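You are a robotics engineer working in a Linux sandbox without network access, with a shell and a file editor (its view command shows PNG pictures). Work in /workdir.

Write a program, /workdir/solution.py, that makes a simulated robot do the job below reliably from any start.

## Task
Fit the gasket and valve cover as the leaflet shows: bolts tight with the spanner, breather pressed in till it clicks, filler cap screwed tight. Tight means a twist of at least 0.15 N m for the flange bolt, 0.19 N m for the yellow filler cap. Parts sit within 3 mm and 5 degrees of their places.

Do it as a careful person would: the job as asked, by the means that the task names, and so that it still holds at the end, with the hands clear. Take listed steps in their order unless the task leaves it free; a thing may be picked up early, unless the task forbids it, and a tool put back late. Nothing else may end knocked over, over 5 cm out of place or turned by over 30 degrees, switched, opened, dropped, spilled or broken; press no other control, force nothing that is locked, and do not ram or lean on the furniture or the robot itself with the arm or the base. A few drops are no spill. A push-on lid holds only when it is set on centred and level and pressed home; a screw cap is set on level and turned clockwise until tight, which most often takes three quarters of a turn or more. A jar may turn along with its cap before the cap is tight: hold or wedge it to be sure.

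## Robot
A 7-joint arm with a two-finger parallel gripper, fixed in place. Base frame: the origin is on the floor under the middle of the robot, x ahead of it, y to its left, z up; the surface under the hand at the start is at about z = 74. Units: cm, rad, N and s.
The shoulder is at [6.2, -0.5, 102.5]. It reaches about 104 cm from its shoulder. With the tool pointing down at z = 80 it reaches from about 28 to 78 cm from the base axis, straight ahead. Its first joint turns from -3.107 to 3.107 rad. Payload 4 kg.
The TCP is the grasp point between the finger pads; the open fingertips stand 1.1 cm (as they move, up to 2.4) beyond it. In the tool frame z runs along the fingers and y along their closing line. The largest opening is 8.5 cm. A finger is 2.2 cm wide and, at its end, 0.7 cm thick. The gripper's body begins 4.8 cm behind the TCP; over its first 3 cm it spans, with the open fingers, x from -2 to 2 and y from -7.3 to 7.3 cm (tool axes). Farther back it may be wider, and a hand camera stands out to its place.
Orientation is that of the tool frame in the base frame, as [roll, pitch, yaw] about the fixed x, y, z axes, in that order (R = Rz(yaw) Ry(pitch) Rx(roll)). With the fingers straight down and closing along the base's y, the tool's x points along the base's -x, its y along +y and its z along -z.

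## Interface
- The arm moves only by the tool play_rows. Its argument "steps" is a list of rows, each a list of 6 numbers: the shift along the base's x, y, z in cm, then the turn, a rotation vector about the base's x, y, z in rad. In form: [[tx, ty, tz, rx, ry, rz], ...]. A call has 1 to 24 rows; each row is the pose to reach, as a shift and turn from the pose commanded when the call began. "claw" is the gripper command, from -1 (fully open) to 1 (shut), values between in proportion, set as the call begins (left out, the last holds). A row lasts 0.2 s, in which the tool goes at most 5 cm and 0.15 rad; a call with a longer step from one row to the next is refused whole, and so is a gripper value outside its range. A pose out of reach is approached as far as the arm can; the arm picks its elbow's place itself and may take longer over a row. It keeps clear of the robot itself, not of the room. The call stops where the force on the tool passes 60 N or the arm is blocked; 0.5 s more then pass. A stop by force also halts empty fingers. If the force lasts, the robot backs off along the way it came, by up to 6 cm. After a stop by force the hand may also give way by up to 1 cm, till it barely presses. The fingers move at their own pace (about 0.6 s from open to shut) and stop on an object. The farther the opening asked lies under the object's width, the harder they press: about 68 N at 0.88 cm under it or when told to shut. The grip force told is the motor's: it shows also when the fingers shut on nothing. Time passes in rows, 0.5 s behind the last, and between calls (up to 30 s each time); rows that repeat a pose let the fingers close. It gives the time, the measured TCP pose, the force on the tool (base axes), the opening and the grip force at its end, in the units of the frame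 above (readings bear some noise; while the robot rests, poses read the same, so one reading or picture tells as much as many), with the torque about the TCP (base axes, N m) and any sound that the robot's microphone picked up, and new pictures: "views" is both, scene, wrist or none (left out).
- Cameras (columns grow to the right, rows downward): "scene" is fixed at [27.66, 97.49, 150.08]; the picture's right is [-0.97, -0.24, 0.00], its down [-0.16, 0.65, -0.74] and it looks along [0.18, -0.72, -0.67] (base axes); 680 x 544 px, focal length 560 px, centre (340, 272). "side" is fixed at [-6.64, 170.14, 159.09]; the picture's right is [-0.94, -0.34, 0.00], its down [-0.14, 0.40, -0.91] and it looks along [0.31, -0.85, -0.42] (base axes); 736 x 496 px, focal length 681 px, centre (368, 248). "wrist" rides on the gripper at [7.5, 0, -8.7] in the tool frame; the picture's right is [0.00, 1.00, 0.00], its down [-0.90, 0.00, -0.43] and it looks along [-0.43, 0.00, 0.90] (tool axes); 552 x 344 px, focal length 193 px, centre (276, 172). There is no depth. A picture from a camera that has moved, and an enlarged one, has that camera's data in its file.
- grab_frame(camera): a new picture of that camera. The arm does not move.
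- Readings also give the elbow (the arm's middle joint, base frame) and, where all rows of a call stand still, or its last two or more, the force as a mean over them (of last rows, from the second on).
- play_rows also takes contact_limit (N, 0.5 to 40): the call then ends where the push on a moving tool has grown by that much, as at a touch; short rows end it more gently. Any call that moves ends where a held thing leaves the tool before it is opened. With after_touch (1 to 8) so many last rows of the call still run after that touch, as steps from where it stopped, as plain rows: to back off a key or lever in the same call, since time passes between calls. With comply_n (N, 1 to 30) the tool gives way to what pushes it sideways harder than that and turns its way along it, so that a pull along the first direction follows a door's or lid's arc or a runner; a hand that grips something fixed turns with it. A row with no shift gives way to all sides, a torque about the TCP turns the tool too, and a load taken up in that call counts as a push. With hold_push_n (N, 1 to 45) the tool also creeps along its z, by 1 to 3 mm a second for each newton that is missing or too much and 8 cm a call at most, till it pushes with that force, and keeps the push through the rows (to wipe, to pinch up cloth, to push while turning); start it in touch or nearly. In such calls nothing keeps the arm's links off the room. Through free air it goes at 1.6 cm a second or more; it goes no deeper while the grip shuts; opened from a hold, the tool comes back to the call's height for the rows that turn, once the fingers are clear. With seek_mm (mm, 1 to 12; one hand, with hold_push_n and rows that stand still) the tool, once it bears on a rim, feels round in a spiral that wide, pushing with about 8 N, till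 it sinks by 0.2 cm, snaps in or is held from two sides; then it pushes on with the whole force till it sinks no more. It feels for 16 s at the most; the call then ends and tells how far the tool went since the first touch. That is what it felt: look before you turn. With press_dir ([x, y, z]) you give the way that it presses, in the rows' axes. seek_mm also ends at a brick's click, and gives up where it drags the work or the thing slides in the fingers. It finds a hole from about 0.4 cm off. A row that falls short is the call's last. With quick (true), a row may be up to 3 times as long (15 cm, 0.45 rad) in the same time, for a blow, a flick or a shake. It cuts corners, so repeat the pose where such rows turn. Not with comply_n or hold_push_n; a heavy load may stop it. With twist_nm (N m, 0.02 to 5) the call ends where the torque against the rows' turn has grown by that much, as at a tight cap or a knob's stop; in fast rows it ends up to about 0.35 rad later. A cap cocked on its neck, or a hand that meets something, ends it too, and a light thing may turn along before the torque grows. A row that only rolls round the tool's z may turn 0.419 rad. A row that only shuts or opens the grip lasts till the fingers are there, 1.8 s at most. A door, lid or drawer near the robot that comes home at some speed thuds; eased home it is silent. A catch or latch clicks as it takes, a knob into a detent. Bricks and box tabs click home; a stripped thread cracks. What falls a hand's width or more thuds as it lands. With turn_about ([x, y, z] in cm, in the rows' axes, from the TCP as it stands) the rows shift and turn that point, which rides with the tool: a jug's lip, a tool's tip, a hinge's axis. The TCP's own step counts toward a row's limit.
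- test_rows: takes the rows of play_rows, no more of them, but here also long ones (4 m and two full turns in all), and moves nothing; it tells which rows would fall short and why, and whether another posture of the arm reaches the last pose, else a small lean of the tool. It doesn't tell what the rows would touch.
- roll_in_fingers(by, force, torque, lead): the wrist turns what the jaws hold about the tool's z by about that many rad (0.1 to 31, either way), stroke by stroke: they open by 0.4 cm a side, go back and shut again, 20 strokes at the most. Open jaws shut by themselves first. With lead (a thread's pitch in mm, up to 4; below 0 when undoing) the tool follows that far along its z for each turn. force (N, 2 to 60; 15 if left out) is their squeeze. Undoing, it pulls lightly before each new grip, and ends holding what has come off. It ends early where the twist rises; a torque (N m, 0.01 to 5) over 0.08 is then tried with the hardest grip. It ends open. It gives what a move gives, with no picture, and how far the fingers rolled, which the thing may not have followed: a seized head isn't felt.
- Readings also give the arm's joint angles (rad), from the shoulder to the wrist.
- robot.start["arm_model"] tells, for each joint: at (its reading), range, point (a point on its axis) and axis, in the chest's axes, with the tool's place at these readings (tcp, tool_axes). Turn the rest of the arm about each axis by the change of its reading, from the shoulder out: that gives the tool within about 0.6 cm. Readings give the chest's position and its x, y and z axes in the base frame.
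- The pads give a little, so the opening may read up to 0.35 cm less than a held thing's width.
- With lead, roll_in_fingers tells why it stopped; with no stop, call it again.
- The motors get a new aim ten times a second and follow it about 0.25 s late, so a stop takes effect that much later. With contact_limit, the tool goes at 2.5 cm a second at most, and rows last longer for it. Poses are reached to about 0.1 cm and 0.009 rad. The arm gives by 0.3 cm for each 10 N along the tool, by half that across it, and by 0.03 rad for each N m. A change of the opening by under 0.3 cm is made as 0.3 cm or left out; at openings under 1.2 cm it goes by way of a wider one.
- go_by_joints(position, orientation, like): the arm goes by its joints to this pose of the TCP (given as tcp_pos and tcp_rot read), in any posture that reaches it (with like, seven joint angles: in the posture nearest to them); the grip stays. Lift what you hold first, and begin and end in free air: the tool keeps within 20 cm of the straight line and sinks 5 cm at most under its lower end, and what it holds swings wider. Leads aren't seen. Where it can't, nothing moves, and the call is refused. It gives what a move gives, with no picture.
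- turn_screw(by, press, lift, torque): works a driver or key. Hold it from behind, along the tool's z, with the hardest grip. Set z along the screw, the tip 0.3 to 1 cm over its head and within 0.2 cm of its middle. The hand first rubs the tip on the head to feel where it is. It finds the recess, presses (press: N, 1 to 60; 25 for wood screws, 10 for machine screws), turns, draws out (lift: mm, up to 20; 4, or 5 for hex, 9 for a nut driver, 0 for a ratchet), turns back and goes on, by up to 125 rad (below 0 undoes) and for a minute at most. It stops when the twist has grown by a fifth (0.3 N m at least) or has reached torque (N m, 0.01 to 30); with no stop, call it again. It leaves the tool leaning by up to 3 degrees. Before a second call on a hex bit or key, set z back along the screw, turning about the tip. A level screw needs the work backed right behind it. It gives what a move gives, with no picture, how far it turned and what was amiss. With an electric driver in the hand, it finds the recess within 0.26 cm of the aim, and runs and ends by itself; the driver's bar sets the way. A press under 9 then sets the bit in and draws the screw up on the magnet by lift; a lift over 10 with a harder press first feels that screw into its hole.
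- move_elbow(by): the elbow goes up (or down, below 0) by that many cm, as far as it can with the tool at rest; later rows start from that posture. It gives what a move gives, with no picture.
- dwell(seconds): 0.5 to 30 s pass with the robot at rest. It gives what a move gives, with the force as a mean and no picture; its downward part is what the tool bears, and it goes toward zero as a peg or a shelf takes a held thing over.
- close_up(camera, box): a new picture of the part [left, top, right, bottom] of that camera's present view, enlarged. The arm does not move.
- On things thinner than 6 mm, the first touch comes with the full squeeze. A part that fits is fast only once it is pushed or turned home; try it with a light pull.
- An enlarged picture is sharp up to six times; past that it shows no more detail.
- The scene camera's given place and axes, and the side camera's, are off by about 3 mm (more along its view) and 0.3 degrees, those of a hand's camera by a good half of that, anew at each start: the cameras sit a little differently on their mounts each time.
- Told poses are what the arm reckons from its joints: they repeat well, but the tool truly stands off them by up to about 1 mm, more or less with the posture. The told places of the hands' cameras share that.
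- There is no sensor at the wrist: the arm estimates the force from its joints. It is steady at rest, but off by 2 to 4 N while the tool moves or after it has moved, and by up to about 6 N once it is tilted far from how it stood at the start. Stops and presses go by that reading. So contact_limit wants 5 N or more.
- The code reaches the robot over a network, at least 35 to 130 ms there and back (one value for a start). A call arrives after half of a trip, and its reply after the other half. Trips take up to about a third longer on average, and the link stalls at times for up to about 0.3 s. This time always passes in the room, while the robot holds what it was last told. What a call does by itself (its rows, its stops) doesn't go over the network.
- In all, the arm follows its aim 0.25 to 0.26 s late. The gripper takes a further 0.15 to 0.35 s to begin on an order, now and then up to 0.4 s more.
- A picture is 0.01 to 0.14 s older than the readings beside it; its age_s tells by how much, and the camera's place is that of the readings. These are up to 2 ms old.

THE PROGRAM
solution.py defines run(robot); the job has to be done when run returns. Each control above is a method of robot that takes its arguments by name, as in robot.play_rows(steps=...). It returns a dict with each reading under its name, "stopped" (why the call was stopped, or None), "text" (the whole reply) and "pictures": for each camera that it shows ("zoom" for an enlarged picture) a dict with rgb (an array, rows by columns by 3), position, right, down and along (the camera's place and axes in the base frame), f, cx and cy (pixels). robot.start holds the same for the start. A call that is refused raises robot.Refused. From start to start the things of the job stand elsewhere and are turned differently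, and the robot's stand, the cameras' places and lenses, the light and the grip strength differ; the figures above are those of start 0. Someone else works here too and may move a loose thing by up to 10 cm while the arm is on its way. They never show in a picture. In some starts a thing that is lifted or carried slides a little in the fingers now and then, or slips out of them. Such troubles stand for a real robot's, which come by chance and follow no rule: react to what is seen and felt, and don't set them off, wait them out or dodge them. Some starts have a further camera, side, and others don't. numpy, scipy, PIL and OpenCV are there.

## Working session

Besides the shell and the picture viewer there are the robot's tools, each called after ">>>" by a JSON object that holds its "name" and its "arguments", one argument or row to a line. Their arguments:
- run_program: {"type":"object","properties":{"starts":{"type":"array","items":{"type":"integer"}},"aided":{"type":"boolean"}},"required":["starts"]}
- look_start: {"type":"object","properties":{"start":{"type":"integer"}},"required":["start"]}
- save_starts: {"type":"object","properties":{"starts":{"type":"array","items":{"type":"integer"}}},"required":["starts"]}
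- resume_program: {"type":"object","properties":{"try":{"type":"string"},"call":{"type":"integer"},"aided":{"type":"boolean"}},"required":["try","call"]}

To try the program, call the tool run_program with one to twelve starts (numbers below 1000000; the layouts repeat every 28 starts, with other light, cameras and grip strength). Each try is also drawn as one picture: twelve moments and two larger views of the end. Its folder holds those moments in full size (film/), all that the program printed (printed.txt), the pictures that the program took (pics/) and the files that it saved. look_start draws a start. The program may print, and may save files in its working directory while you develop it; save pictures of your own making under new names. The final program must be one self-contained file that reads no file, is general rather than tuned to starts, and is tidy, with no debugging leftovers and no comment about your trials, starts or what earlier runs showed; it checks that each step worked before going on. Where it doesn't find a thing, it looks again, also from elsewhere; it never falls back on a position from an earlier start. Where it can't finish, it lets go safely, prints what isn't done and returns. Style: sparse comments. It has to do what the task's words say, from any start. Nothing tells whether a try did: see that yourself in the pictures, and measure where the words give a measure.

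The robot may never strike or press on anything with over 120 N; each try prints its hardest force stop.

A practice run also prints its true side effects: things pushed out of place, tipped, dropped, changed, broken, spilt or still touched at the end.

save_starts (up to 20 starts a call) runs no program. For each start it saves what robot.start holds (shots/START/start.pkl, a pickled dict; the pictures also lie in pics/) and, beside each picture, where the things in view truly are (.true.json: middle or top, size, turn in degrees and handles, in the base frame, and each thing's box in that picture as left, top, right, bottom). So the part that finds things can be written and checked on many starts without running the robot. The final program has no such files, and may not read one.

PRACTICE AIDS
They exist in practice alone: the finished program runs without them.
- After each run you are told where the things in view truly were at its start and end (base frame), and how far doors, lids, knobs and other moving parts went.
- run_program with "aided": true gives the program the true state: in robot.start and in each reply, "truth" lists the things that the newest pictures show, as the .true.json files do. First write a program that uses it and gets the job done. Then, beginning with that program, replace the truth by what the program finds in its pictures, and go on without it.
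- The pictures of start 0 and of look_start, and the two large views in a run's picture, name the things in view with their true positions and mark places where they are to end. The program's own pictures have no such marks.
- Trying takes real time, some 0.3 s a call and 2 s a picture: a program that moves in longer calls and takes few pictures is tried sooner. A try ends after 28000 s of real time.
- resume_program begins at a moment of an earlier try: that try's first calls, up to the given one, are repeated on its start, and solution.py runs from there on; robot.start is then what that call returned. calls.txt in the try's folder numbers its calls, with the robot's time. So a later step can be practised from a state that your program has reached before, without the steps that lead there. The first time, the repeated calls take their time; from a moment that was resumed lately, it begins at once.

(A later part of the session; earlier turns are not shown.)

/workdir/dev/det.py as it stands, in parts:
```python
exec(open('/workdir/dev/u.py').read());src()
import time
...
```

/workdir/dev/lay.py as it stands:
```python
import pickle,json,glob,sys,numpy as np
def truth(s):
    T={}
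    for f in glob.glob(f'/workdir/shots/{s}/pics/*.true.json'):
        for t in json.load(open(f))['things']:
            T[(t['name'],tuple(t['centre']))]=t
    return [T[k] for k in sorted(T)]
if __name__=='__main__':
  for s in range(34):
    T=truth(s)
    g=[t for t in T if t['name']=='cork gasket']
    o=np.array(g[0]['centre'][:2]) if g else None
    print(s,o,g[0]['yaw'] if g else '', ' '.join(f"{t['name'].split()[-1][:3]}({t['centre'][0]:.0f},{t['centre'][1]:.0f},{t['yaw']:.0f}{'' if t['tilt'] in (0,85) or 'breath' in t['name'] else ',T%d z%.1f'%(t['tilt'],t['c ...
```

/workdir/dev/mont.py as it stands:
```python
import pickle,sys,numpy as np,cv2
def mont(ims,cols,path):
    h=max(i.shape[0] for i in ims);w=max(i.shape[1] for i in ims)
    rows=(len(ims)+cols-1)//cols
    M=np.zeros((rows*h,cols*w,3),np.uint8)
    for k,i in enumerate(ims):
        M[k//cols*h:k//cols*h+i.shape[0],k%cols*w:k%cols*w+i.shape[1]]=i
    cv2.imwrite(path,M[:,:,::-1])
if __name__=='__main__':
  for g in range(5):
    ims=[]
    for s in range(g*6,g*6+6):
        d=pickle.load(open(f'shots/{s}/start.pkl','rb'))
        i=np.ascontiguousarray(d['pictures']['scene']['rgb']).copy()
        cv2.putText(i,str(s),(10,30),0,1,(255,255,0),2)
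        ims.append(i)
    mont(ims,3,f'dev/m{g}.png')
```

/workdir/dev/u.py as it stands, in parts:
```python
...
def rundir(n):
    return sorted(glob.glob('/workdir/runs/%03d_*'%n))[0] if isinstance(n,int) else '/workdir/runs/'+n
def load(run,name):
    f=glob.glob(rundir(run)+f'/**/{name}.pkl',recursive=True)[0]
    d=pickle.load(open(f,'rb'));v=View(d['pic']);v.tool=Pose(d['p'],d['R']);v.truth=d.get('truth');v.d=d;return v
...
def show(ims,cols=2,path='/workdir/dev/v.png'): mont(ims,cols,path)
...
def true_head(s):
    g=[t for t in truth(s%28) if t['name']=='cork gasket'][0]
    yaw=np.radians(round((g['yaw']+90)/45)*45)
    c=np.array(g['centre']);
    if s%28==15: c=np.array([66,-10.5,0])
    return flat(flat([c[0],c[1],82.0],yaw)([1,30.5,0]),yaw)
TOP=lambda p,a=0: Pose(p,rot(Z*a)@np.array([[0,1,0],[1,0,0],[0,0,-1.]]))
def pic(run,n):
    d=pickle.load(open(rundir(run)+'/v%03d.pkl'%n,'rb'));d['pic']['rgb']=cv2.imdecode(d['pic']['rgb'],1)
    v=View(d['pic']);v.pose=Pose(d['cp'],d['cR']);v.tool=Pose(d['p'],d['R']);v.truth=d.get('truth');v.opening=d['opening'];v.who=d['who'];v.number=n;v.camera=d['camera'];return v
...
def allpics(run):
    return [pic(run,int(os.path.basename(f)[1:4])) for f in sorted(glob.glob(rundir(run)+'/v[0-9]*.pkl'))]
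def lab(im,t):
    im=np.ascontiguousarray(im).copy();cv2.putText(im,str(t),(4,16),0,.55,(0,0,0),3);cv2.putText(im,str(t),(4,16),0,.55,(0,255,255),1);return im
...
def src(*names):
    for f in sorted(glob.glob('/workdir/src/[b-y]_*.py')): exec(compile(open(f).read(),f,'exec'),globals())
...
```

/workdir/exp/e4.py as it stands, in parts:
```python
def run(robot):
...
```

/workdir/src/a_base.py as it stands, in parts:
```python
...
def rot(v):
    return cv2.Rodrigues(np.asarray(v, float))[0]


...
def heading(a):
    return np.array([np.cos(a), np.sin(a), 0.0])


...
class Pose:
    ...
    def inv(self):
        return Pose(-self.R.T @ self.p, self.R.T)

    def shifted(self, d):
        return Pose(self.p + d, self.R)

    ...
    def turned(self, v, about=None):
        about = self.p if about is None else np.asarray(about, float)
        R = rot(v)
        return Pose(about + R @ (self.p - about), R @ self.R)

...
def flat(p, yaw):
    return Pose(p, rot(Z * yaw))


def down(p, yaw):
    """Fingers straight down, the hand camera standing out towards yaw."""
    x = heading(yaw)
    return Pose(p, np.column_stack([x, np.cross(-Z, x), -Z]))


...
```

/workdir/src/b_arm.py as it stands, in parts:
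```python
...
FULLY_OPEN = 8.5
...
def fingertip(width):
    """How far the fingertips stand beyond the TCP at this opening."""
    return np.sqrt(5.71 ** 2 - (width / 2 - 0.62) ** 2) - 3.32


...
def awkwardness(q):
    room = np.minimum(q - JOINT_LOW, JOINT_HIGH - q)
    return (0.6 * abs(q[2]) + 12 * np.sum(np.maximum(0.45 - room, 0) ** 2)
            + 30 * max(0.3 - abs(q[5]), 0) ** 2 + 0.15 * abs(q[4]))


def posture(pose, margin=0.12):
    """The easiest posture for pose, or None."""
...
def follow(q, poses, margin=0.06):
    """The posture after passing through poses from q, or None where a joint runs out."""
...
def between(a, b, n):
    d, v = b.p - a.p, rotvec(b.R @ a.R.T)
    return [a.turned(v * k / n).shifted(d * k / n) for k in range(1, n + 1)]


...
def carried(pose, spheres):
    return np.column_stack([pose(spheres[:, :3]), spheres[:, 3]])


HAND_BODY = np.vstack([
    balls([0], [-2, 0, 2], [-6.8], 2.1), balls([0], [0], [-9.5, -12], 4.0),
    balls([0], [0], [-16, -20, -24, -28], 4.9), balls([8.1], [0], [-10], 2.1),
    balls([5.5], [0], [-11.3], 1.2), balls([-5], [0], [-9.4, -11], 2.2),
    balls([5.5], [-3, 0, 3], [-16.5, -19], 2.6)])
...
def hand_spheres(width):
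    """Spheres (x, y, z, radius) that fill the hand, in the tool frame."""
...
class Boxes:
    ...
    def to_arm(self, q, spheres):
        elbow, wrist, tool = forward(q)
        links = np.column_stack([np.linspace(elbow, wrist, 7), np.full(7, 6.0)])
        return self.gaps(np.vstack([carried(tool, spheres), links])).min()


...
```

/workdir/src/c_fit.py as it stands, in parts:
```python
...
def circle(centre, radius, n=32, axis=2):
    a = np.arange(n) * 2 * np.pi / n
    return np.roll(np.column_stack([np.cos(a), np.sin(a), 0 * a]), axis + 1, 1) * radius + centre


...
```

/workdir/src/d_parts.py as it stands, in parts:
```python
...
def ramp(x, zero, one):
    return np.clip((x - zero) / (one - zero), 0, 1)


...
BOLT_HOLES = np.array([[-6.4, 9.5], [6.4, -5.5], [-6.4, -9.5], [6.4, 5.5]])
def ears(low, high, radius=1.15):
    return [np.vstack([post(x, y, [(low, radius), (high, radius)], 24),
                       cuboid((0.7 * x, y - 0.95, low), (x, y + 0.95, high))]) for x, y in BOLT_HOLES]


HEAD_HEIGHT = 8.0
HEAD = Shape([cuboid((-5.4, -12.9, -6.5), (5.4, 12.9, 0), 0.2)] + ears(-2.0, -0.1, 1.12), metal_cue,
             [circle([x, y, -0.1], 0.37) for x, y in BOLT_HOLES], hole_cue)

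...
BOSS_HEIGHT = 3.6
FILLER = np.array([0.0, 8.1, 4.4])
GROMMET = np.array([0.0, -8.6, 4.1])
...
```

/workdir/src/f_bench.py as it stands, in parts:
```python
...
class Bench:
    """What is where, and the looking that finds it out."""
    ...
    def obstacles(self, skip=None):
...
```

>>> {"name": "run_program", "arguments": {
  "starts": [16,27,13],
  "aided": true
}}

```text
start 16: the program ran to its end; ended at 109 s after 52 calls; force stops 0; side effects: none; picture: runs/008_start16/film.png
truly, at the start (base frame, cm): cork gasket middle [56.0, -25.5, 75.5], turned -90.0 degrees; small valve cover middle [60.2, 42.3, 76.7], turned -88.0 degrees; flange bolt middle [44.9, 24.8, 74.5], turned -122.0 degrees; flange bolt middle [37.4, 20.5, 74.5], turned 66.0 degrees; flange bolt middle [43.9, 17.7, 74.5], turned 121.0 degrees; flange bolt middle [46.8, -9.4, 74.5], turned -175.0 degrees; breather valve middle [53.2, 24.4, 74.9], turned -135.0 degrees; yellow filler cap middle [38.2, 34.0, 75.7], turned -163.0 degrees; combination spanner middle [39.5, -22.0, 75.8], turned -90.0 degrees
truly, at the end (base frame, cm): cork gasket middle [57.0, 5.0, 82.0], turned -90.0 degrees; small valve cover middle [60.2, 42.3, 76.7], turned -88.0 degrees; flange bolt middle [44.9, 24.8, 74.5], turned -122.0 degrees; flange bolt middle [37.4, 20.5, 74.5], turned 66.0 degrees; flange bolt middle [43.9, 17.7, 74.5], turned 121.0 degrees; flange bolt middle [46.8, -9.4, 74.5], turned -175.0 degrees; breather valve middle [53.2, 24.4, 74.9], turned -135.0 degrees; yellow filler cap middle [38.2, 34.0, 75.7], turned -163.0 degrees; combination spanner middle [39.5, -22.0, 75.8], turned -90.0 degrees; leaflet middle [86.9, 14.1, 87.3], turned -95.0 degrees
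cal 0.657 1.0 1.0 0.964
corr <[-0.07, 0.02, 0.37] [0.1, 0.1, 0.1]> block <[-17.19, -0.17, -5.72] [0.0, -0.0, -0.1]>
head <[57.15, 4.95, 82.11] [0.0, 0.0, -0.1]> 0.662
cover ([60.0, 42.0], 0.78, 0.82)
gasket ([56.0, -26.0], 0.52, 0.92)
cap ([38.0, 34.0], 0.64, 0.93) ([38.0, 34.0], 0.72, 0.92)
spanner ([39.0, -15.0], 0.83, 0.94) ([52.0, 9.0], 0.36, 0.79) ([79.0, 28.0], 0.38, 0.91)
breather ([53.0, 24.0], 0.8, 0.84) ([52.0, 23.0], 0.8, 0.74) ([52.0, 24.0], 0.77, 0.89)
bolt ([47.0, -11.0], 0.75, 0.8) ([44.0, 26.0], 0.78, 0.95) ([46.0, 18.0], 0.76, 0.93) ([47.0, -11.0], 0.7, 0.89) ([36.0, 21.0], 0.71, 0.81) ([44.0, 26.0], 0.8, 0.93) ([36.0, 21.0], 0.73, 0.88)
gasket <[56.01, -25.6, 75.57] [-0.3, -0.0, -0.2]> 0.824 [([56.0, -25.5, 75.5], -90.0, 0)]
gasket again <[55.99, -25.56, 75.5] [-0.2, -0.4, -0.1]> 0.854
None
 29 86.0 play {'contact_limit': 10} [51.3, -21.26, 77.7] [3.14, 0.0, -1.571] F [1.6, 1.8, -0.3] T [-0.32, 0.18, 0.12] o 3.0 0.0  
 30 87.8 play {'claw': 0.7647058823529411} [51.3, -21.26, 77.72] [-3.141, 0.0, -1.571] F [1.1, 1.8, -0.2] T [-0.28, 0.1, 0.12] o 1.33 23.3  ['mean force: [1.29, 1.79, -0.3]']
held <[-0.01, -0.08, 0.12] [-0.3, 0.1, -0.1]> 0.908 [([55.9, -25.5, 80.5], -90.0, 0)]
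held <[-0.0, -0.03, -0.02] [0.0, 0.3, 0.1]> 0.888 <[57.17, 4.93, 86.09] [0.2, 0.4, -0.1]> [([57.1, 5.0, 86.1], -90.0, 0)]
head <[57.13, 4.86, 81.94] [0.0, 0.0, -0.0]> 0.716
None
 39 96.5 play {'contact_limit': 8} [52.59, 9.36, 86.15] [3.1, 0.004, -1.573] F [1.4, -1.4, -1.0] T [0.08, 0.23, -0.02] o 1.33 23.6  
stopped in row 15: the force on the tool changed by as much as was asked; the commanded pose now lies on the row's line, as far along as the tool got
 43 100.5 play {'contact_limit': 6} [52.57, 9.36, 85.03] [3.1, 0.002, -1.573] F [0.9, 0.3, 0.3] T [-0.17, 0.03, 0.03] o 1.33 22.4 stopped in row 15: the force on the tool changed by as much as was asked; the commanded pose now lies on the row's line, as far along as the tool got ["stopped in row 15: the force on the tool changed by as much as was asked; the commanded pose now lies on the row's line, as far along as the tool got"]
[([57.1, 5.0, 82.7], -90.0, 2)]
laid <[-0.07, -0.02, -0.16] [-0.2, -0.2, 0.1]> 0.876 [([57.0, 5.0, 82.0], -90.0, 0)]

start 27: the program ran to its end; ended at 110 s after 52 calls; force stops 0; side effects: none; picture: runs/008_start27/film.png
truly, at the start (base frame, cm): cork gasket middle [56.0, -20.5, 75.5], turned -90.0 degrees; small valve cover middle [60.6, 41.5, 76.7], turned -94.0 degrees; flange bolt middle [42.4, -3.5, 74.5], turned -20.0 degrees; flange bolt middle [51.8, -5.7, 74.5], turned -85.0 degrees; flange bolt middle [45.0, 12.6, 74.5], turned -169.0 degrees; flange bolt middle [44.9, -5.3, 74.5], turned -118.0 degrees; breather valve middle [40.8, 24.4, 74.9], turned -90.0 degrees; yellow filler cap middle [46.7, 36.3, 75.7], turned -13.0 degrees; combination spanner middle [39.5, -17.0, 75.8], turned -90.0 degrees; leaflet middle [82.6, 5.5, 87.3], turned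 -86.0 degrees
truly, at the end (base frame, cm): cork gasket middle [57.0, 9.9, 82.0], turned -90.0 degrees; small valve cover middle [60.6, 41.5, 76.7], turned -94.0 degrees; flange bolt middle [42.4, -3.5, 74.5], turned -20.0 degrees; flange bolt middle [51.8, -5.7, 74.5], turned -85.0 degrees; flange bolt middle [45.0, 12.6, 74.5], turned -169.0 degrees; flange bolt middle [44.9, -5.3, 74.5], turned -118.0 degrees; breather valve middle [40.8, 24.4, 74.9], turned -90.0 degrees; yellow filler cap middle [46.7, 36.3, 75.7], turned -13.0 degrees; leaflet middle [82.6, 5.5, 87.3], turned -86.0 degrees; combination spanner middle [39.5, -17.0, 75.8], turned -90.0 degrees
cal 0.55 0.929 0.974 0.946
corr <[-0.08, 0.05, 0.32] [0.2, -0.1, -0.1]> block <[-17.12, 0.44, -5.71] [-0.0, 0.0, -0.1]>
head <[57.0, 9.96, 82.09] [0.0, 0.0, 0.2]> 0.596
cover ([61.0, 41.0], 0.77, 0.83)
gasket ([56.0, -20.0], 0.55, 0.99)
cap ([47.0, 36.0], 0.67, 0.9) ([47.0, 36.0], 0.7, 0.92)
spanner ([39.0, -9.0], 0.74, 0.91)
breather ([41.0, 23.0], 0.76, 0.95)
bolt ([44.0, -4.0], 0.74, 0.89) ([53.0, -6.0], 0.76, 0.86) ([42.0, -2.0], 0.67, 0.76) ([44.0, -4.0], 0.73, 0.93) ([45.0, 14.0], 0.77, 0.85) ([42.0, -2.0], 0.72, 0.73) ([52.0, -6.0], 0.53, 0.53)
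gasket <[55.98, -20.53, 75.56] [-0.2, -0.0, 0.1]> 0.826 [([56.0, -20.5, 75.5], -90.0, 0)]
gasket again <[55.98, -20.45, 75.49] [-0.2, -0.1, 0.1]> 0.853
None
 29 87.7 play {'contact_limit': 10} [51.26, -16.18, 77.65] [-3.138, 0.0, -1.565] F [-0.5, 0.4, 1.3] T [-0.1, -0.12, 0.19] o 3.04 0.1  
 30 89.2 play {'claw': 0.7647058823529411} [51.27, -16.18, 77.67] [-3.138, 0.0, -1.565] F [0.9, 0.5, -0.1] T [-0.16, 0.13, 0.01] o 1.32 23.2  ['mean force: [0.58, 0.59, 0.59]']
held <[0.03, 0.01, 0.11] [-0.1, 0.2, 0.2]> 0.782 [([56.0, -20.4, 80.6], -90.0, 0)]
held <[0.01, 0.05, 0.02] [-0.0, 0.9, 0.0]> 0.849 <[57.0, 10.03, 86.13] [-0.2, 0.8, 0.0]> [([57.0, 10.0, 86.1], -90.0, 0)]
head <[56.98, 9.9, 82.0] [0.0, 0.0, 0.2]> 0.697
None
 39 97.9 play {'contact_limit': 8} [52.34, 14.2, 85.97] [3.107, 0.0, -1.574] F [-0.3, -0.6, 0.4] T [-0.11, 0.12, 0.21] o 1.32 22.9  
stopped in row 14: the force on the tool changed by as much as was asked; the commanded pose now lies on the row's line, as far along as the tool got
 43 101.4 play {'contact_limit': 6} [52.3, 14.19, 84.97] [3.107, 0.0, -1.573] F [-1.0, 0.0, 1.0] T [-0.12, -0.05, 0.09] o 1.32 23.4 stopped in row 14: the force on the tool changed by as much as was asked; the commanded pose now lies on the row's line, as far along as the tool got ["stopped in row 14: the force on the tool changed by as much as was asked; the commanded pose now lies on the row's line, as far along as the tool got"]
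[([57.0, 9.9, 82.7], -90.0, 2)]
laid <[-0.07, -0.05, -0.2] [-0.1, -0.1, -0.1]> 0.872 [([57.0, 9.9, 82.0], -90.0, 0)]

start 13: the program ran to its end; ended at 113 s after 52 calls; force stops 0; side effects: none; picture: runs/008_start13/film.png
truly, at the start (base frame, cm): cork gasket middle [56.0, -15.5, 75.5], turned -90.0 degrees; small valve cover middle [58.8, 44.1, 76.7], turned 89.0 degrees; flange bolt middle [47.6, 32.4, 74.5], turned 76.0 degrees; flange bolt middle [41.4, 34.2, 74.7], turned -53.0 degrees; flange bolt middle [45.9, 48.0, 74.5], turned -176.0 degrees; flange bolt middle [43.0, 3.7, 74.5], turned 177.0 degrees; breather valve middle [33.9, 16.1, 74.9], turned 1.0 degrees; yellow filler cap middle [36.6, 42.3, 75.7], turned 74.0 degrees
truly, at the end (base frame, cm): cork gasket middle [57.0, 15.1, 82.0], turned -90.0 degrees; small valve cover middle [58.8, 44.1, 76.7], turned 89.0 degrees; flange bolt middle [47.6, 32.4, 74.5], turned 76.0 degrees; flange bolt middle [41.4, 34.2, 74.7], turned -53.0 degrees; flange bolt middle [45.9, 48.0, 74.5], turned -176.0 degrees; flange bolt middle [43.0, 3.7, 74.5], turned 177.0 degrees; breather valve middle [33.9, 16.1, 74.9], turned 1.0 degrees; yellow filler cap middle [36.6, 42.3, 75.7], turned 74.0 degrees; leaflet middle [84.0, 8.7, 87.3], turned -73.0 degrees; combination spanner middle [39.5, -12.0, 75.8], turned -90.0 degrees
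cal 0.64 1.0 1.0 1.0
corr <[-0.15, 0.02, 0.25] [-0.1, -0.1, -0.0]> block <[-17.17, 0.2, -5.8] [0.0, 0.0, -0.0]>
head <[56.97, 15.13, 81.94] [0.0, 0.0, -0.2]> 0.56
cover ([59.0, 44.0], 0.76, 0.69)
gasket ([56.0, -15.0], 0.54, 0.95)
cap ([36.0, 42.0], 0.66, 1.0) ([36.0, 42.0], 0.7, 0.96)
spanner ([39.0, -4.0], 0.8, 0.95) ([51.0, 20.0], 0.43, 0.76)
breather ([35.0, 16.0], 0.72, 0.58) ([35.0, 16.0], 0.66, 0.85)
bolt ([44.0, 5.0], 0.67, 0.76) ([46.0, 32.0], 0.77, 0.93) ([43.0, 35.0], 0.74, 0.74) ([44.0, 5.0], 0.7, 0.71) ([47.0, 47.0], 0.59, 0.81) ([46.0, 47.0], 0.72, 0.79) ([46.0, 32.0], 0.76, 0.74) ([43.0, 35.0], 0.7, 0.59)
gasket <[55.92, -15.37, 75.43] [0.2, 0.1, -0.2]> 0.851 [([56.0, -15.5, 75.5], -90.0, 0)]
gasket again <[55.93, -15.4, 75.41] [0.1, -0.3, -0.2]> 0.845
None
 29 89.3 play {'contact_limit': 10} [51.21, -11.05, 77.68] [-3.142, 0.003, -1.571] F [-0.2, -0.1, -0.4] T [-0.08, -0.08, 0.07] o 2.97 0.0  
 30 91.0 play {'claw': 0.7647058823529411} [51.21, -11.05, 77.69] [3.14, 0.003, -1.571] F [0.0, 0.1, -0.2] T [-0.11, -0.06, 0.05] o 1.32 18.2  ['mean force: [-0.1, 0.03, -0.31]']
held <[-0.01, -0.16, 0.06] [-0.1, 0.0, -0.1]> 0.864 [([56.0, -15.5, 80.6], -90.0, 0)]
held <[0.01, 0.04, 0.05] [0.2, 1.0, -0.0]> 0.851 <[57.01, 15.14, 86.01] [0.2, 1.1, -0.1]> [([57.1, 15.1, 86.1], -90.0, 0)]
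head <[56.96, 15.01, 81.87] [0.0, 0.0, -0.2]> 0.75
None
 39 100.1 play {'contact_limit': 8} [52.28, 19.57, 85.86] [3.109, -0.002, -1.571] F [1.3, 0.7, -0.4] T [-0.12, 0.17, -0.06] o 1.32 18.1  
stopped in row 14: the force on the tool changed by as much as was asked; the commanded pose now lies on the row's line, as far along as the tool got
 43 103.9 play {'contact_limit': 6} [52.29, 19.57, 84.9] [3.11, -0.002, -1.571] F [-0.5, -0.4, 1.5] T [-0.06, 0.03, 0.05] o 1.32 19.0 stopped in row 14: the force on the tool changed by as much as was asked; the commanded pose now lies on the row's line, as far along as the tool got ["stopped in row 14: the force on the tool changed by as much as was asked; the commanded pose now lies on the row's line, as far along as the tool got"]
[([57.0, 15.1, 82.7], -90.0, 2)]
laid <[-0.08, 0.04, -0.14] [0.2, 0.0, 0.1]> 0.885 [([57.0, 15.1, 82.0], -90.0, 0)]
```

```bash
cd /workdir && cat > dev/pv.py <<'E'
# usage: pv.py RUN n1 n2 a-b ... [-c cols] [-k scale] [-raw]
exec(open('/workdir/dev/u.py').read())
a=sys.argv[1:];cols=3;k=1.0;raw=False
if '-c' in a: i=a.index('-c');cols=int(a[i+1]);del a[i:i+2]
if '-k' in a: i=a.index('-k');k=float(a[i+1]);del a[i:i+2]
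if '-raw' in a: a.remove('-raw');raw=True
ims=[];run=None
for t in a:
    if '_' in t:
        n,s=t.split('_');run=os.path.basename(glob.glob('/workdir/runs/%03d_start%s'%(int(n),s))[0] if glob.glob('/workdir/runs/%03d_start%s'%(int(n),s)) else glob.glob('/workdir/runs/%03d_*'%int(n))[0]);F={}
        try:
            f=open(rundir(run)+'/fits.pkl','rb')
            while True:
                rec,q,p,R=pickle.load(f)
                for m in {r[0] for r in rec}: F[m]=([r for r in rec if r[0]==m],q)
        except (EOFError,FileNotFoundError): pass
        N=len(glob.glob(rundir(run)+'/v[0-9]*.pkl'))
        continue
    ns=range(N-int(t[1:])+1,N+1) if t[0]=='L' else range(int(t.split('-')[0]),int(t.split('-')[-1])+1)
    for n in ns:
        v=pic(run,n);kk=k*552/v.rgb.shape[1] if v.rgb.shape[0]<400 else k*344/v.rgb.shape[0]*1.28
        im=cv2.resize(v.rgb,None,fx=kk,fy=kk,interpolation=cv2.INTER_CUBIC if kk>=1 else cv2.INTER_AREA);q=''
        if n in F and not raw:
            q='%.2f'%F[n][1]
            for _,P,Q,W in F[n][0]:
                for p,qq,w in zip(P,Q,W):
                    good=w>.2 and np.linalg.norm(p-qq)<2
                    cv2.circle(im,tuple(np.round(((p+.5)*kk-.5)*16).astype(int).tolist()),12,(0,255,0) if good else (255,0,0),-1,cv2.LINE_AA,4)
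        h=int(344*k);o=max(0,(im.shape[0]-h)//2);im=im[o:o+h]
        ims.append(lab(im,'%s #%d %s %s'%(run[9:],n,[w for w in v.who if w not in('tiles','<listcomp>')][0],q)))
show(ims,cols)
E
python3 dev/pv.py 8_16 L9
```

```text
(no output)
```

View /workdir/dev/v.png

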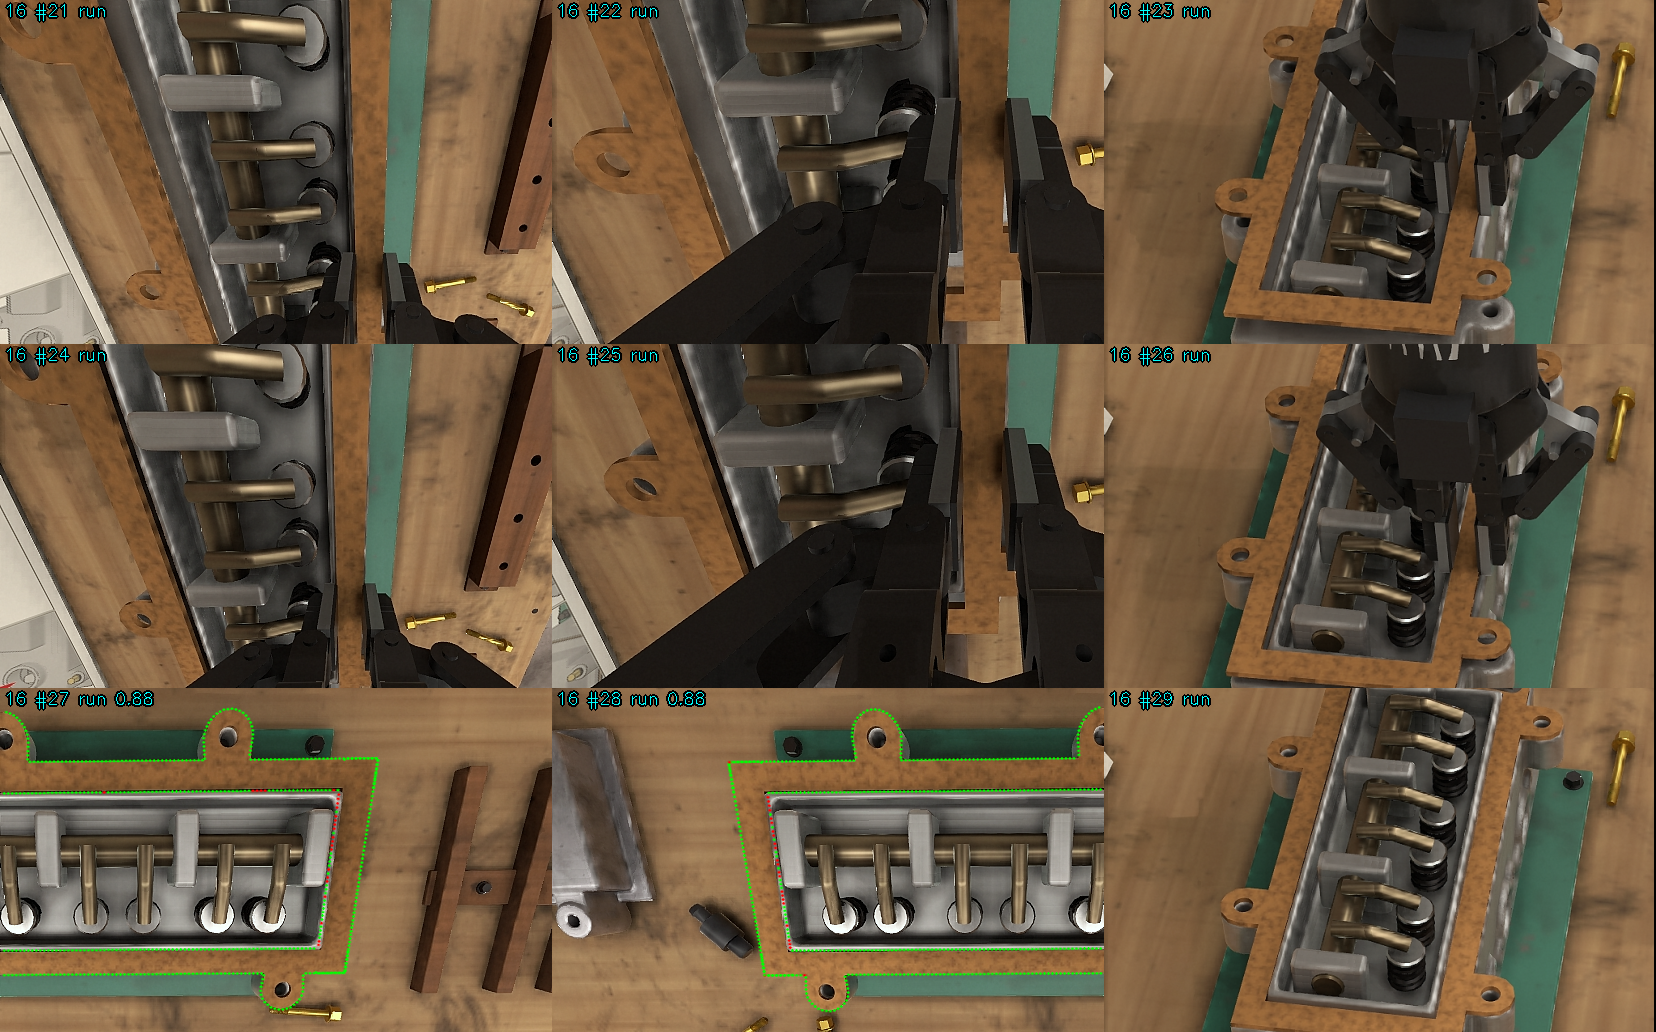

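```bash
cd /workdir && sed -i 's/^HEAD_HEIGHT = 8.0/HEAD_HEIGHT = 7.8/' src/d_parts.py && python3 - <<'E'
p='/workdir/src/d_parts.py';s=open(p).read()
s=s.replace("ears(-2.0, -0.1, 1.12), metal_cue,\n             [circle([x, y, -0.1], 0.37)","ears(-2.0, 0, 1.12), metal_cue,\n             [circle([x, y, 0], 0.37)")
open(p,'w').write(s)
p='/workdir/dev/u.py';s=open(p).read()
s=s.replace("c[1],82.0]","c[1],81.8]")
open(p,'w').write(s)
E
cat > src/g_holds.py <<'E'


# ---------------------------------------------------------------- ways to hold things

UPRIGHT = rot(Y * np.pi / 2)
HOVER = 4.0


def pinch(at, yaw, lean, width):
    """The tool pose whose pads reach down to the point at, the hand leaning towards its camera."""
    pose = down(np.zeros(3), yaw).turned(np.cross(Z, heading(yaw)) * lean)
    middle, corner = pose([[0.65 * np.clip(k * lean, -1, 1), 0, fingertip(width) - 0.45] for k in (1.2, 1e3)])
    return pose.shifted(at - np.r_[middle[:2], corner[2] - 0.45])


class Hold:
    """tool is the grasp in the thing's frame, held the thing in the tool's frame once the jaws have squared it."""

    def __init__(self, tool, width, gape, cost, squared=None, direct=True):
        self.tool, self.width, self.gape, self.cost, self.direct = tool, width, gape, cost, direct
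        self.held = (squared or tool).inv()


def gasket_holds():
    for x, y, cost in ((-4.72, 4.3, 0), (-4.72, -4.3, 0), (4.72, 0, 1)):
        for side in (-1, 1):
            for lean in (0, -0.3, 0.3, -0.6):
                yield Hold(pinch([x, y, -0.1], side * np.pi / 2, lean, 1.35), 1.35, 3.0,
                           cost + (side * y > 0) + 3 * abs(lean), direct=lean == 0)
    for y in (-12.1, 12.1):
        for yaw in (0, np.pi):
            for lean in (0, -0.3, -0.6):
                yield Hold(pinch([0, y, -0.1], yaw, lean, 1.55), 1.55, 3.0, 2 + abs(lean), direct=False)


def cover_holds():
    for lean in np.radians([0, -8, 8, -16, 16, -24, 24, -32, 32, -40, -48]):
        for quarter in range(4):
            width, gape, cost = (4.0, 6.2, 0) if quarter % 2 else (8.0, FULLY_OPEN, 2.5)
            yield Hold(pinch([0, -0.3, 3.65], quarter * np.pi / 2, lean, width), width, gape, cost + 3 * abs(lean))


def cap_holds():
    for yaw in (0, np.pi):
        for lean in (0, -0.25, 0.25, -0.5, 0.5, -0.75):
            square = pinch([0, 0, 2.3], yaw, lean, 1.2)
            for skew in (0, 0.35, -0.35):
                yield Hold(square.turned(Z * skew, np.zeros(3)), 1.2, 3.0 + 2 * abs(skew), 2 * abs(lean) + 3 * abs(skew),
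                           square, direct=lean == 0)
    for yaw in np.arange(6) * np.pi / 3:
        for lean in (0, -0.25, 0.25, -0.5, 0.5, -0.75):
            yield Hold(pinch([0, 0, 0.6], yaw, lean, 4.5), 4.5, 6.5, 1.5 + 2 * abs(lean), direct=False)


def rod_holds(width, depths, place, ends):
    """Holds across a lying bolt or breather, the camera on the side that will be up, and between its ends."""
    for lean in (0.5, 0.25, 0.0, -0.25, -0.5, -0.75):
        for depth in depths:
            square = pinch([place(lean), 0, -depth], np.pi, lean, width)
            cost = 0.8 * abs(lean - 0.3) + 4 * (depths[0] - depth)
            for skew, roll in [(s, 0) for s in (0, 0.3, -0.3, 0.6, -0.6)] + [(0, r) for r in (0.1, -0.1, 0.2, -0.2)]:
                tool = square.turned(Z * skew, X * place(lean))
                for room in (1.3, 0.7):
                    gape = room + 2.2 * np.tan(abs(skew)) + width / np.cos(skew)
                    more = 4 * abs(skew) + 8 * abs(roll) + 1.3 - room
                    lying = Pose(R=rot(X * roll))
                    yield Hold(lying * tool, width, gape, cost + more, lying * square, direct=lean >= 0)
            if lean <= 0.25:
                yield Hold(pinch([place(0), 0, -depth], 0, lean, width), width, width + 1.2, cost, direct=False)
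    length = ends[1] - ends[0]
    for yaw in (-np.pi / 2, np.pi / 2):
        for lean in (0, -0.25, 0.25, -0.5, 0.5, -0.75):
            for depth in (0.3, 0.1):
                yield Hold(pinch([sum(ends) / 2, 0, -depth], yaw, lean, length), length, length + 1.3,
                           3 + abs(lean) - depth, direct=False)


HOLDS = {
    "gasket": list(gasket_holds()), "cover": list(cover_holds()), "cap": list(cap_holds()),
    "bolt": list(rod_holds(0.58, (0.42, 0.3, 0.18), lambda lean: 1.3 + 0.3 * abs(lean), (-0.83, 4.3))),
    "breather": list(rod_holds(1.9, (0.75, 0.5, 0.25), lambda lean: -1.3 - 0.5 * abs(lean), (-3.4, 1.2))),
}


def ease(pose, obstacles, widths, rise=HOVER, clearance=0.04):
    """How awkward it is to come down to pose, and the posture above it; None if it cannot be done."""
    spheres = np.vstack([hand_spheres(round(w, 1)) for w in widths])
    needed = clearance + 0.6 * ramp(spheres[:, 2], 0.0, -7.0)
    gaps = obstacles.gaps(carried(pose, spheres)) - needed
    if gaps.min() < 0:
        return None
    q = posture(pose)
    above = None if q is None else follow(q, between(pose, pose.shifted(rise * Z), 2))
    if above is None or obstacles.to_arm(q, HAND_BODY) < 0.6 or obstacles.to_arm(above, spheres) < 0.3:
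        return None
    tight = max(1.0 - gaps[spheres[:, 2] < -2].min(), 0)
    return max(awkwardness(q), awkwardness(above)) + tight, above


def easiest(goals, held, obstacles, widths, **options):
    """The goal to which a held thing is brought most easily, as (cost, goal, posture above it); or None."""
    ways = [(ease(goal * held.inv(), obstacles, widths, **options), goal) for goal in goals]
    return min(((way[0], goal, way[1]) for way, goal in ways if way), key=lambda w: w[0], default=None)


def choose_hold(kind, thing, obstacles, onward=None):
    """The best hold and the posture above it, or None; onward gives a hold's later cost, or None."""
    best, found = np.inf, None
    for hold in sorted(HOLDS[kind], key=lambda h: h.cost):
        if hold.cost >= best:
            break
        if onward and not hold.direct:
            continue
        way = ease(thing * hold.tool, obstacles, (hold.width, hold.gape))
        later = way and (onward(hold) if onward else 0.0)
        if later is not None and hold.cost + way[0] + later < best:
            best, found = hold.cost + way[0] + later, (hold, way[1])
    return found


def upright_at(point):
    return [Pose(point, rot(Z * a) @ UPRIGHT) for a in np.radians(np.arange(0, 360, 15))]
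E
cat > dev/plan.py <<'E'
exec(open('/workdir/dev/u.py').read());src()
import time
from functools import lru_cache
def bench_of(s,flip=1):
    b=Bench(None);b.head=true_head(s)
    for t in truth(s):
        n=t['name'].split()[-1];c=np.array(t['centre']);y=np.radians(t['yaw'])
        if n=='cover': b.loose['cover']=[flat([c[0],c[1],74],y+np.pi/2)]
        if n=='cap': b.loose['cap']=[flat([c[0],c[1],74],y)]
        if n=='gasket': b.loose['gasket']=[flat([c[0],c[1],75.4],y+np.pi/2)]
        if n=='valve': b.loose['breather']=[flat([c[0],c[1],74.95],y+flip*np.pi/2)*Pose([1.1,0,0])]
        if n=='bolt': b.loose['bolt'].append(flat(c+[0,0,.045*(t['tilt']==85)],y+flip*np.pi/2)*Pose(R=rot(Y*np.radians(90-t['tilt'])))*Pose([-1.73,0,0]))
    return b
def desc(r):
    if r is None: return 'NONE'
    h=r[0];return '%.1f/%.1f%s'%(h.cost,awkwardness(r[1]),'L' if h.width>4.2 else '')
if __name__=='__main__':
 for s in range(28):
  for flip in (1,-1):
    b=bench_of(s,flip);t=time.time();out=[]
    def test(kind,thing,goals):
        obs=b.obstacles(thing);memo={}
        def onward(h):
            key=tuple(np.round(h.held.R.ravel(),2))
            if key not in memo: e=easiest(goals,h.held,obs,(h.width,min(h.width+1.4,8.5)));memo[key]=e and e[0]
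            return memo[key]
        r=choose_hold(kind,thing,obs,onward)
        out.append(kind[:3]+' '+(desc(r)+'/%.1f'%onward(r[0]) if r else '(%s)'%desc(choose_hold(kind,thing,obs))))
    seat=b.head*Pose(Z*.3)
    if flip==1: test('cover',b.loose['cover'][0],[seat])
    b.loose['cover']=[];b.loose['gasket']=[];b.cover=seat
    for k,p in enumerate(b.loose['bolt']): test('bolt',p,upright_at(seat(np.r_[BOLT_HOLES[k],BOSS_HEIGHT+3.4])))
    test('breather',b.loose['breather'][0],upright_at(seat(GROMMET)))
    if flip==1: test('cap',b.loose['cap'][0],[flat(seat(FILLER),a) for a in range(6)])
    print(s,' | '.join(out),'%.1fs'%(time.time()-t))
E
python3 dev/plan.py
```

```text
0 cov 1.3/0.1/0.1 | bol 0.0/0.1/0.2 | bol 0.2/0.0/0.1 | bol 0.0/0.0/0.2 | bol 0.2/0.1/0.4 | bre 2.6/1.0/0.3 | cap (0.5/0.0) 0.6s
0 bol 0.0/0.0/0.2 | bol 0.0/0.1/0.3 | bol 0.0/0.3/0.2 | bol 2.1/0.3/1.3 | bre 4.6/0.0/0.1 0.7s
1 cov (3.8/0.2L) | bol 0.2/0.3/0.2 | bol 0.8/0.2/0.3 | bol 0.0/0.0/0.2 | bol 3.3/0.1/0.5 | bre 0.8/0.5/0.2 | cap 0.0/0.0/0.0 0.5s
1 bol 0.0/0.0/0.2 | bol 0.2/0.1/0.2 | bol 0.2/0.0/0.2 | bol (3.5/0.2L) | bre 3.4/0.0/0.2 0.7s
2 cov 0.4/0.4/0.0 | bol 0.2/0.3/0.2 | bol 2.4/0.0/0.4 | bol 0.0/0.0/0.2 | bol 0.2/0.1/0.4 | bre 0.0/0.3/0.4 | cap 0.0/0.0/0.0 0.5s
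2 bol 0.0/0.0/0.2 | bol 1.2/0.0/0.4 | bol 0.2/0.0/0.2 | bol 2.1/0.1/1.1 | bre 0.2/0.0/0.2 0.4s
3 cov (1.7/0.1) | bol 0.0/0.0/0.1 | bol 0.2/0.3/0.2 | bol 1.5/0.6/0.2 | bol 2.7/0.1/0.5 | bre 0.8/0.3/0.3 | cap (0.0/0.0) 0.6s
3 bol 0.0/0.0/0.1 | bol 0.8/0.0/0.3 | bol 0.2/0.4/0.2 | bol 3.6/0.1/0.5 | bre 0.0/0.0/0.2 0.5s
4 cov 0.0/0.0/0.0 | bol 0.0/0.0/0.2 | bol (NONE) | bol (0.6/0.4) | bol (NONE) | bre 0.2/0.0/0.2 | cap 0.0/0.0/0.0 0.9s
4 bol 0.0/0.0/0.2 | bol (NONE) | bol 0.2/0.5/0.1 | bol (NONE) | bre 0.0/0.1/0.4 0.8s
5 cov 1.3/0.2/0.1 | bol 1.0/0.0/0.2 | bol 0.2/0.1/0.2 | bol (2.9/0.0L) | bol 0.2/0.0/0.5 | bre 0.6/0.0/0.3 | cap 0.0/0.0/0.1 0.5s
5 bol 1.0/0.1/0.2 | bol 0.0/0.1/0.4 | bol (2.9/0.0L) | bol 0.6/0.1/0.5 | bre 0.6/0.0/0.3 0.5s
6 cov 1.3/0.2/0.0 | bol 0.2/0.4/0.2 | bol 3.2/0.0/0.3 | bol (NONE) | bol (NONE) | bre 0.8/0.1/0.4 | cap 0.0/0.0/0.0 1.0s
6 bol 0.2/0.0/0.2 | bol 0.2/0.1/0.1 | bol (NONE) | bol (NONE) | bre 0.0/0.0/0.3 0.8s
7 cov 0.4/0.0/0.0 | bol 0.0/0.0/0.2 | bol 0.2/0.0/0.2 | bol 1.2/0.0/0.2 | bol (0.8/0.2) | bre 0.2/0.1/0.2 | cap (0.5/0.1) 0.5s
7 bol 0.0/0.0/0.2 | bol 0.0/0.0/0.3 | bol 0.0/0.0/0.2 | bol 1.4/0.1/0.4 | bre 2.4/0.5/0.4 0.5s
8 cov 0.8/0.0/0.0 | bol 0.2/0.2/0.2 | bol 2.4/0.0/0.3 | bol (2.2/0.2) | bol (1.3/0.2) | bre (0.0/0.3) | cap 0.0/0.0/0.0 0.7s
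8 bol 0.0/0.0/0.2 | bol 0.0/0.3/0.3 | bol 1.4/0.2/0.1 | bol 0.6/0.1/0.4 | bre (NONE) 0.6s
9 cov 0.8/1.4/1.4 | bol 0.0/0.0/0.1 | bol 0.2/0.1/0.2 | bol (NONE) | bol 0.2/0.1/0.5 | bre 2.8/0.0/1.6 | cap (0.0/0.0) 0.7s
9 bol 0.0/0.0/0.1 | bol 0.0/0.0/0.3 | bol (NONE) | bol (0.0/0.1) | bre 0.2/0.1/0.0 0.6s
10 cov (3.8/0.0L) | bol 3.6/0.0/0.2 | bol 0.0/0.0/0.3 | bol 1.4/0.1/0.1 | bol 2.4/1.3/1.3 | bre (0.4/0.0) | cap 0.0/0.0/0.0 0.5s
10 bol 0.0/0.2/0.2 | bol 0.0/0.0/0.3 | bol 1.4/0.1/0.1 | bol (NONE) | bre 0.2/0.4/0.2 0.6s
11 cov 0.4/0.0/0.0 | bol 0.0/0.1/0.2 | bol 0.0/0.0/0.3 | bol 0.2/0.0/0.3 | bol 2.6/0.1/1.4 | bre 3.8/0.0/1.3 | cap 0.0/0.0/0.0 0.4s
11 bol 0.0/0.0/0.2 | bol 0.0/0.1/0.3 | bol 0.0/0.3/0.3 | bol (3.2/0.3) | bre 4.4/0.0/1.1 0.7s
12 cov 0.8/0.1/0.0 | bol 0.0/0.7/0.2 | bol 0.2/0.1/0.1 | bol 1.4/0.1/0.1 | bol 0.2/0.0/0.4 | bre 0.0/0.0/0.4 | cap 0.0/0.0/0.0 0.5s
12 bol 0.0/0.0/0.2 | bol (0.6/0.2) | bol 2.1/0.1/0.2 | bol 1.2/0.0/1.3 | bre 0.2/0.1/0.1 0.6s
13 cov 0.0/0.0/0.0 | bol (NONE) | bol 2.0/0.1/0.1 | bol 0.0/0.0/0.3 | bol 2.1/0.0/1.4 | bre 0.0/0.9/0.3 | cap 0.0/0.0/0.0 1.0s
13 bol (NONE) | bol 0.2/0.1/0.1 | bol 0.0/0.0/0.3 | bol 0.2/0.1/0.4 | bre 0.2/0.1/0.1 0.6s
14 cov 0.0/0.3/0.0 | bol 0.2/0.1/0.2 | bol (3.2/0.6L) | bol (NONE) | bol 2.1/0.0/1.1 | bre 0.0/0.0/0.4 | cap 0.0/0.0/0.0 0.9s
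14 bol 0.0/0.0/0.2 | bol (NONE) | bol (NONE) | bol 3.2/0.3/1.1 | bre (0.0/0.0) 0.9s
15 cov 0.8/0.0/0.0 | bol 0.0/0.0/0.2 | bol 0.2/0.1/0.2 | bol 0.0/0.0/0.2 | bol 0.2/0.1/0.5 | bre 3.8/0.0/1.3 | cap 0.0/0.5/0.1 0.4s
15 bol 0.0/0.0/0.2 | bol 0.2/0.1/0.2 | bol 0.0/0.0/0.2 | bol 2.8/0.1/0.5 | bre 4.2/0.0/1.3 0.5s
16 cov 0.0/0.0/0.0 | bol 0.2/0.0/0.3 | bol 1.5/0.0/2.5 | bol 0.0/0.0/0.3 | bol (3.0/0.1) | bre 0.2/0.1/0.1 | cap 0.0/0.0/0.0 0.7s
16 bol 0.0/0.1/0.3 | bol 0.0/0.8/0.3 | bol 0.2/0.0/0.3 | bol 1.8/0.1/0.1 | bre 2.8/0.0/1.8 0.4s
17 cov 1.3/0.3/0.1 | bol 0.0/0.0/0.2 | bol 1.2/0.0/0.3 | bol (0.6/0.9) | bol (NONE) | bre 0.0/0.1/0.2 | cap 0.0/0.0/0.0 0.7s
17 bol 0.0/0.0/0.2 | bol 0.0/0.0/0.3 | bol 0.2/0.6/0.1 | bol (NONE) | bre (0.0/0.1) 0.6s
18 cov 0.0/0.0/0.0 | bol 0.2/0.3/0.2 | bol 0.2/0.1/0.2 | bol 0.0/0.1/0.2 | bol (3.4/0.2L) | bre 0.2/0.1/0.2 | cap 0.0/0.0/0.0 0.5s
18 bol 0.0/0.1/0.2 | bol 0.2/0.1/0.2 | bol 0.0/0.0/0.2 | bol (NONE) | bre (0.6/0.1) 0.6s
19 cov 1.7/0.0/0.3 | bol 0.0/0.0/0.2 | bol 0.2/0.5/0.2 | bol (3.5/0.2L) | bol 3.2/0.5/1.1 | bre 0.2/0.1/0.0 | cap 0.0/0.0/0.1 0.7s
19 bol 0.0/0.0/0.2 | bol 0.0/0.0/0.4 | bol (NONE) | bol 2.4/1.6/1.2 | bre 0.0/0.6/0.4 0.6s
20 cov 0.8/0.0/0.0 | bol 0.2/0.5/0.2 | bol 1.5/0.0/1.1 | bol 1.4/0.0/0.3 | bol (0.6/0.2) | bre 0.8/1.5/0.4 | cap 0.0/0.0/0.0 0.7s
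20 bol 0.0/0.0/0.2 | bol 0.0/0.3/0.3 | bol 0.2/0.0/0.3 | bol 0.2/0.1/0.5 | bre 0.0/0.0/0.2 0.4s
21 cov 1.7/0.3/0.1 | bol 0.0/0.0/0.2 | bol 0.8/0.0/0.4 | bol (1.6/0.0) | bol 0.2/0.8/0.4 | bre 2.8/0.0/1.6 | cap 0.0/0.0/0.0 0.8s
21 bol 0.0/0.0/0.2 | bol 0.0/0.0/0.3 | bol 1.2/0.3/0.2 | bol 0.0/0.0/1.2 | bre 0.2/0.1/0.1 0.5s
22 cov 0.8/0.1/0.0 | bol (2.7/0.0L) | bol 0.2/0.1/0.2 | bol 2.6/0.1/0.2 | bol (0.6/0.2) | bre 0.2/0.1/0.0 | cap 0.0/0.0/0.1 0.7s
22 bol (2.7/0.0L) | bol 0.8/0.0/0.3 | bol 1.4/0.1/0.2 | bol 0.2/0.1/0.4 | bre 0.2/0.1/0.0 0.6s
23 cov 3.3/0.8L/2.3 | bol 0.0/0.0/0.2 | bol 0.2/0.0/0.2 | bol 0.0/0.0/0.2 | bol 0.2/0.1/0.4 | bre 0.8/0.0/0.4 | cap 0.0/0.0/0.0 0.5s
23 bol 0.0/0.0/0.2 | bol 0.0/0.0/0.3 | bol 0.0/0.0/0.2 | bol 0.2/0.0/0.4 | bre 0.0/0.0/0.4 0.4s
24 cov 3.3/0.5L/0.0 | bol 0.0/0.0/0.2 | bol 2.8/0.1/0.2 | bol 0.2/0.0/0.1 | bol (0.0/0.1) | bre 0.2/0.1/0.2 | cap (1.0/0.1) 0.7s
24 bol 0.0/0.0/0.2 | bol (2.9/0.0L) | bol 0.2/0.0/0.2 | bol 0.2/0.1/0.4 | bre 0.2/0.0/0.2 0.5s
25 cov 0.8/0.0/0.0 | bol 0.2/0.1/0.2 | bol 0.2/0.1/0.1 | bol 1.4/0.0/0.2 | bol (0.0/0.9) | bre 0.0/0.0/0.4 | cap 0.0/0.0/0.0 0.6s
25 bol 0.0/0.0/0.2 | bol 0.0/0.0/0.3 | bol 1.4/0.0/0.2 | bol 0.2/1.1/0.4 | bre 0.0/0.0/0.4 0.5s
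26 cov 0.8/0.1/0.0 | bol (NONE) | bol 0.0/0.0/0.3 | bol 2.8/0.0/0.2 | bol 0.8/0.0/1.4 | bre 0.0/0.1/0.4 | cap 0.0/0.0/0.0 0.8s
26 bol (NONE) | bol 0.2/0.0/0.1 | bol 0.0/0.0/0.2 | bol 0.2/0.1/0.4 | bre 0.0/0.0/0.4 0.6s
27 cov 0.0/0.0/0.0 | bol (2.9/0.0L) | bol 0.0/0.4/0.3 | bol 0.8/0.1/0.3 | bol 2.9/0.3/0.3 | bre 0.0/0.1/0.4 | cap 0.0/0.0/0.0 0.7s
27 bol (2.9/0.0L) | bol 2.1/0.0/0.3 | bol 1.5/0.0/0.3 | bol (3.6/0.1L) | bre 1.2/0.0/0.4 1.1s
```

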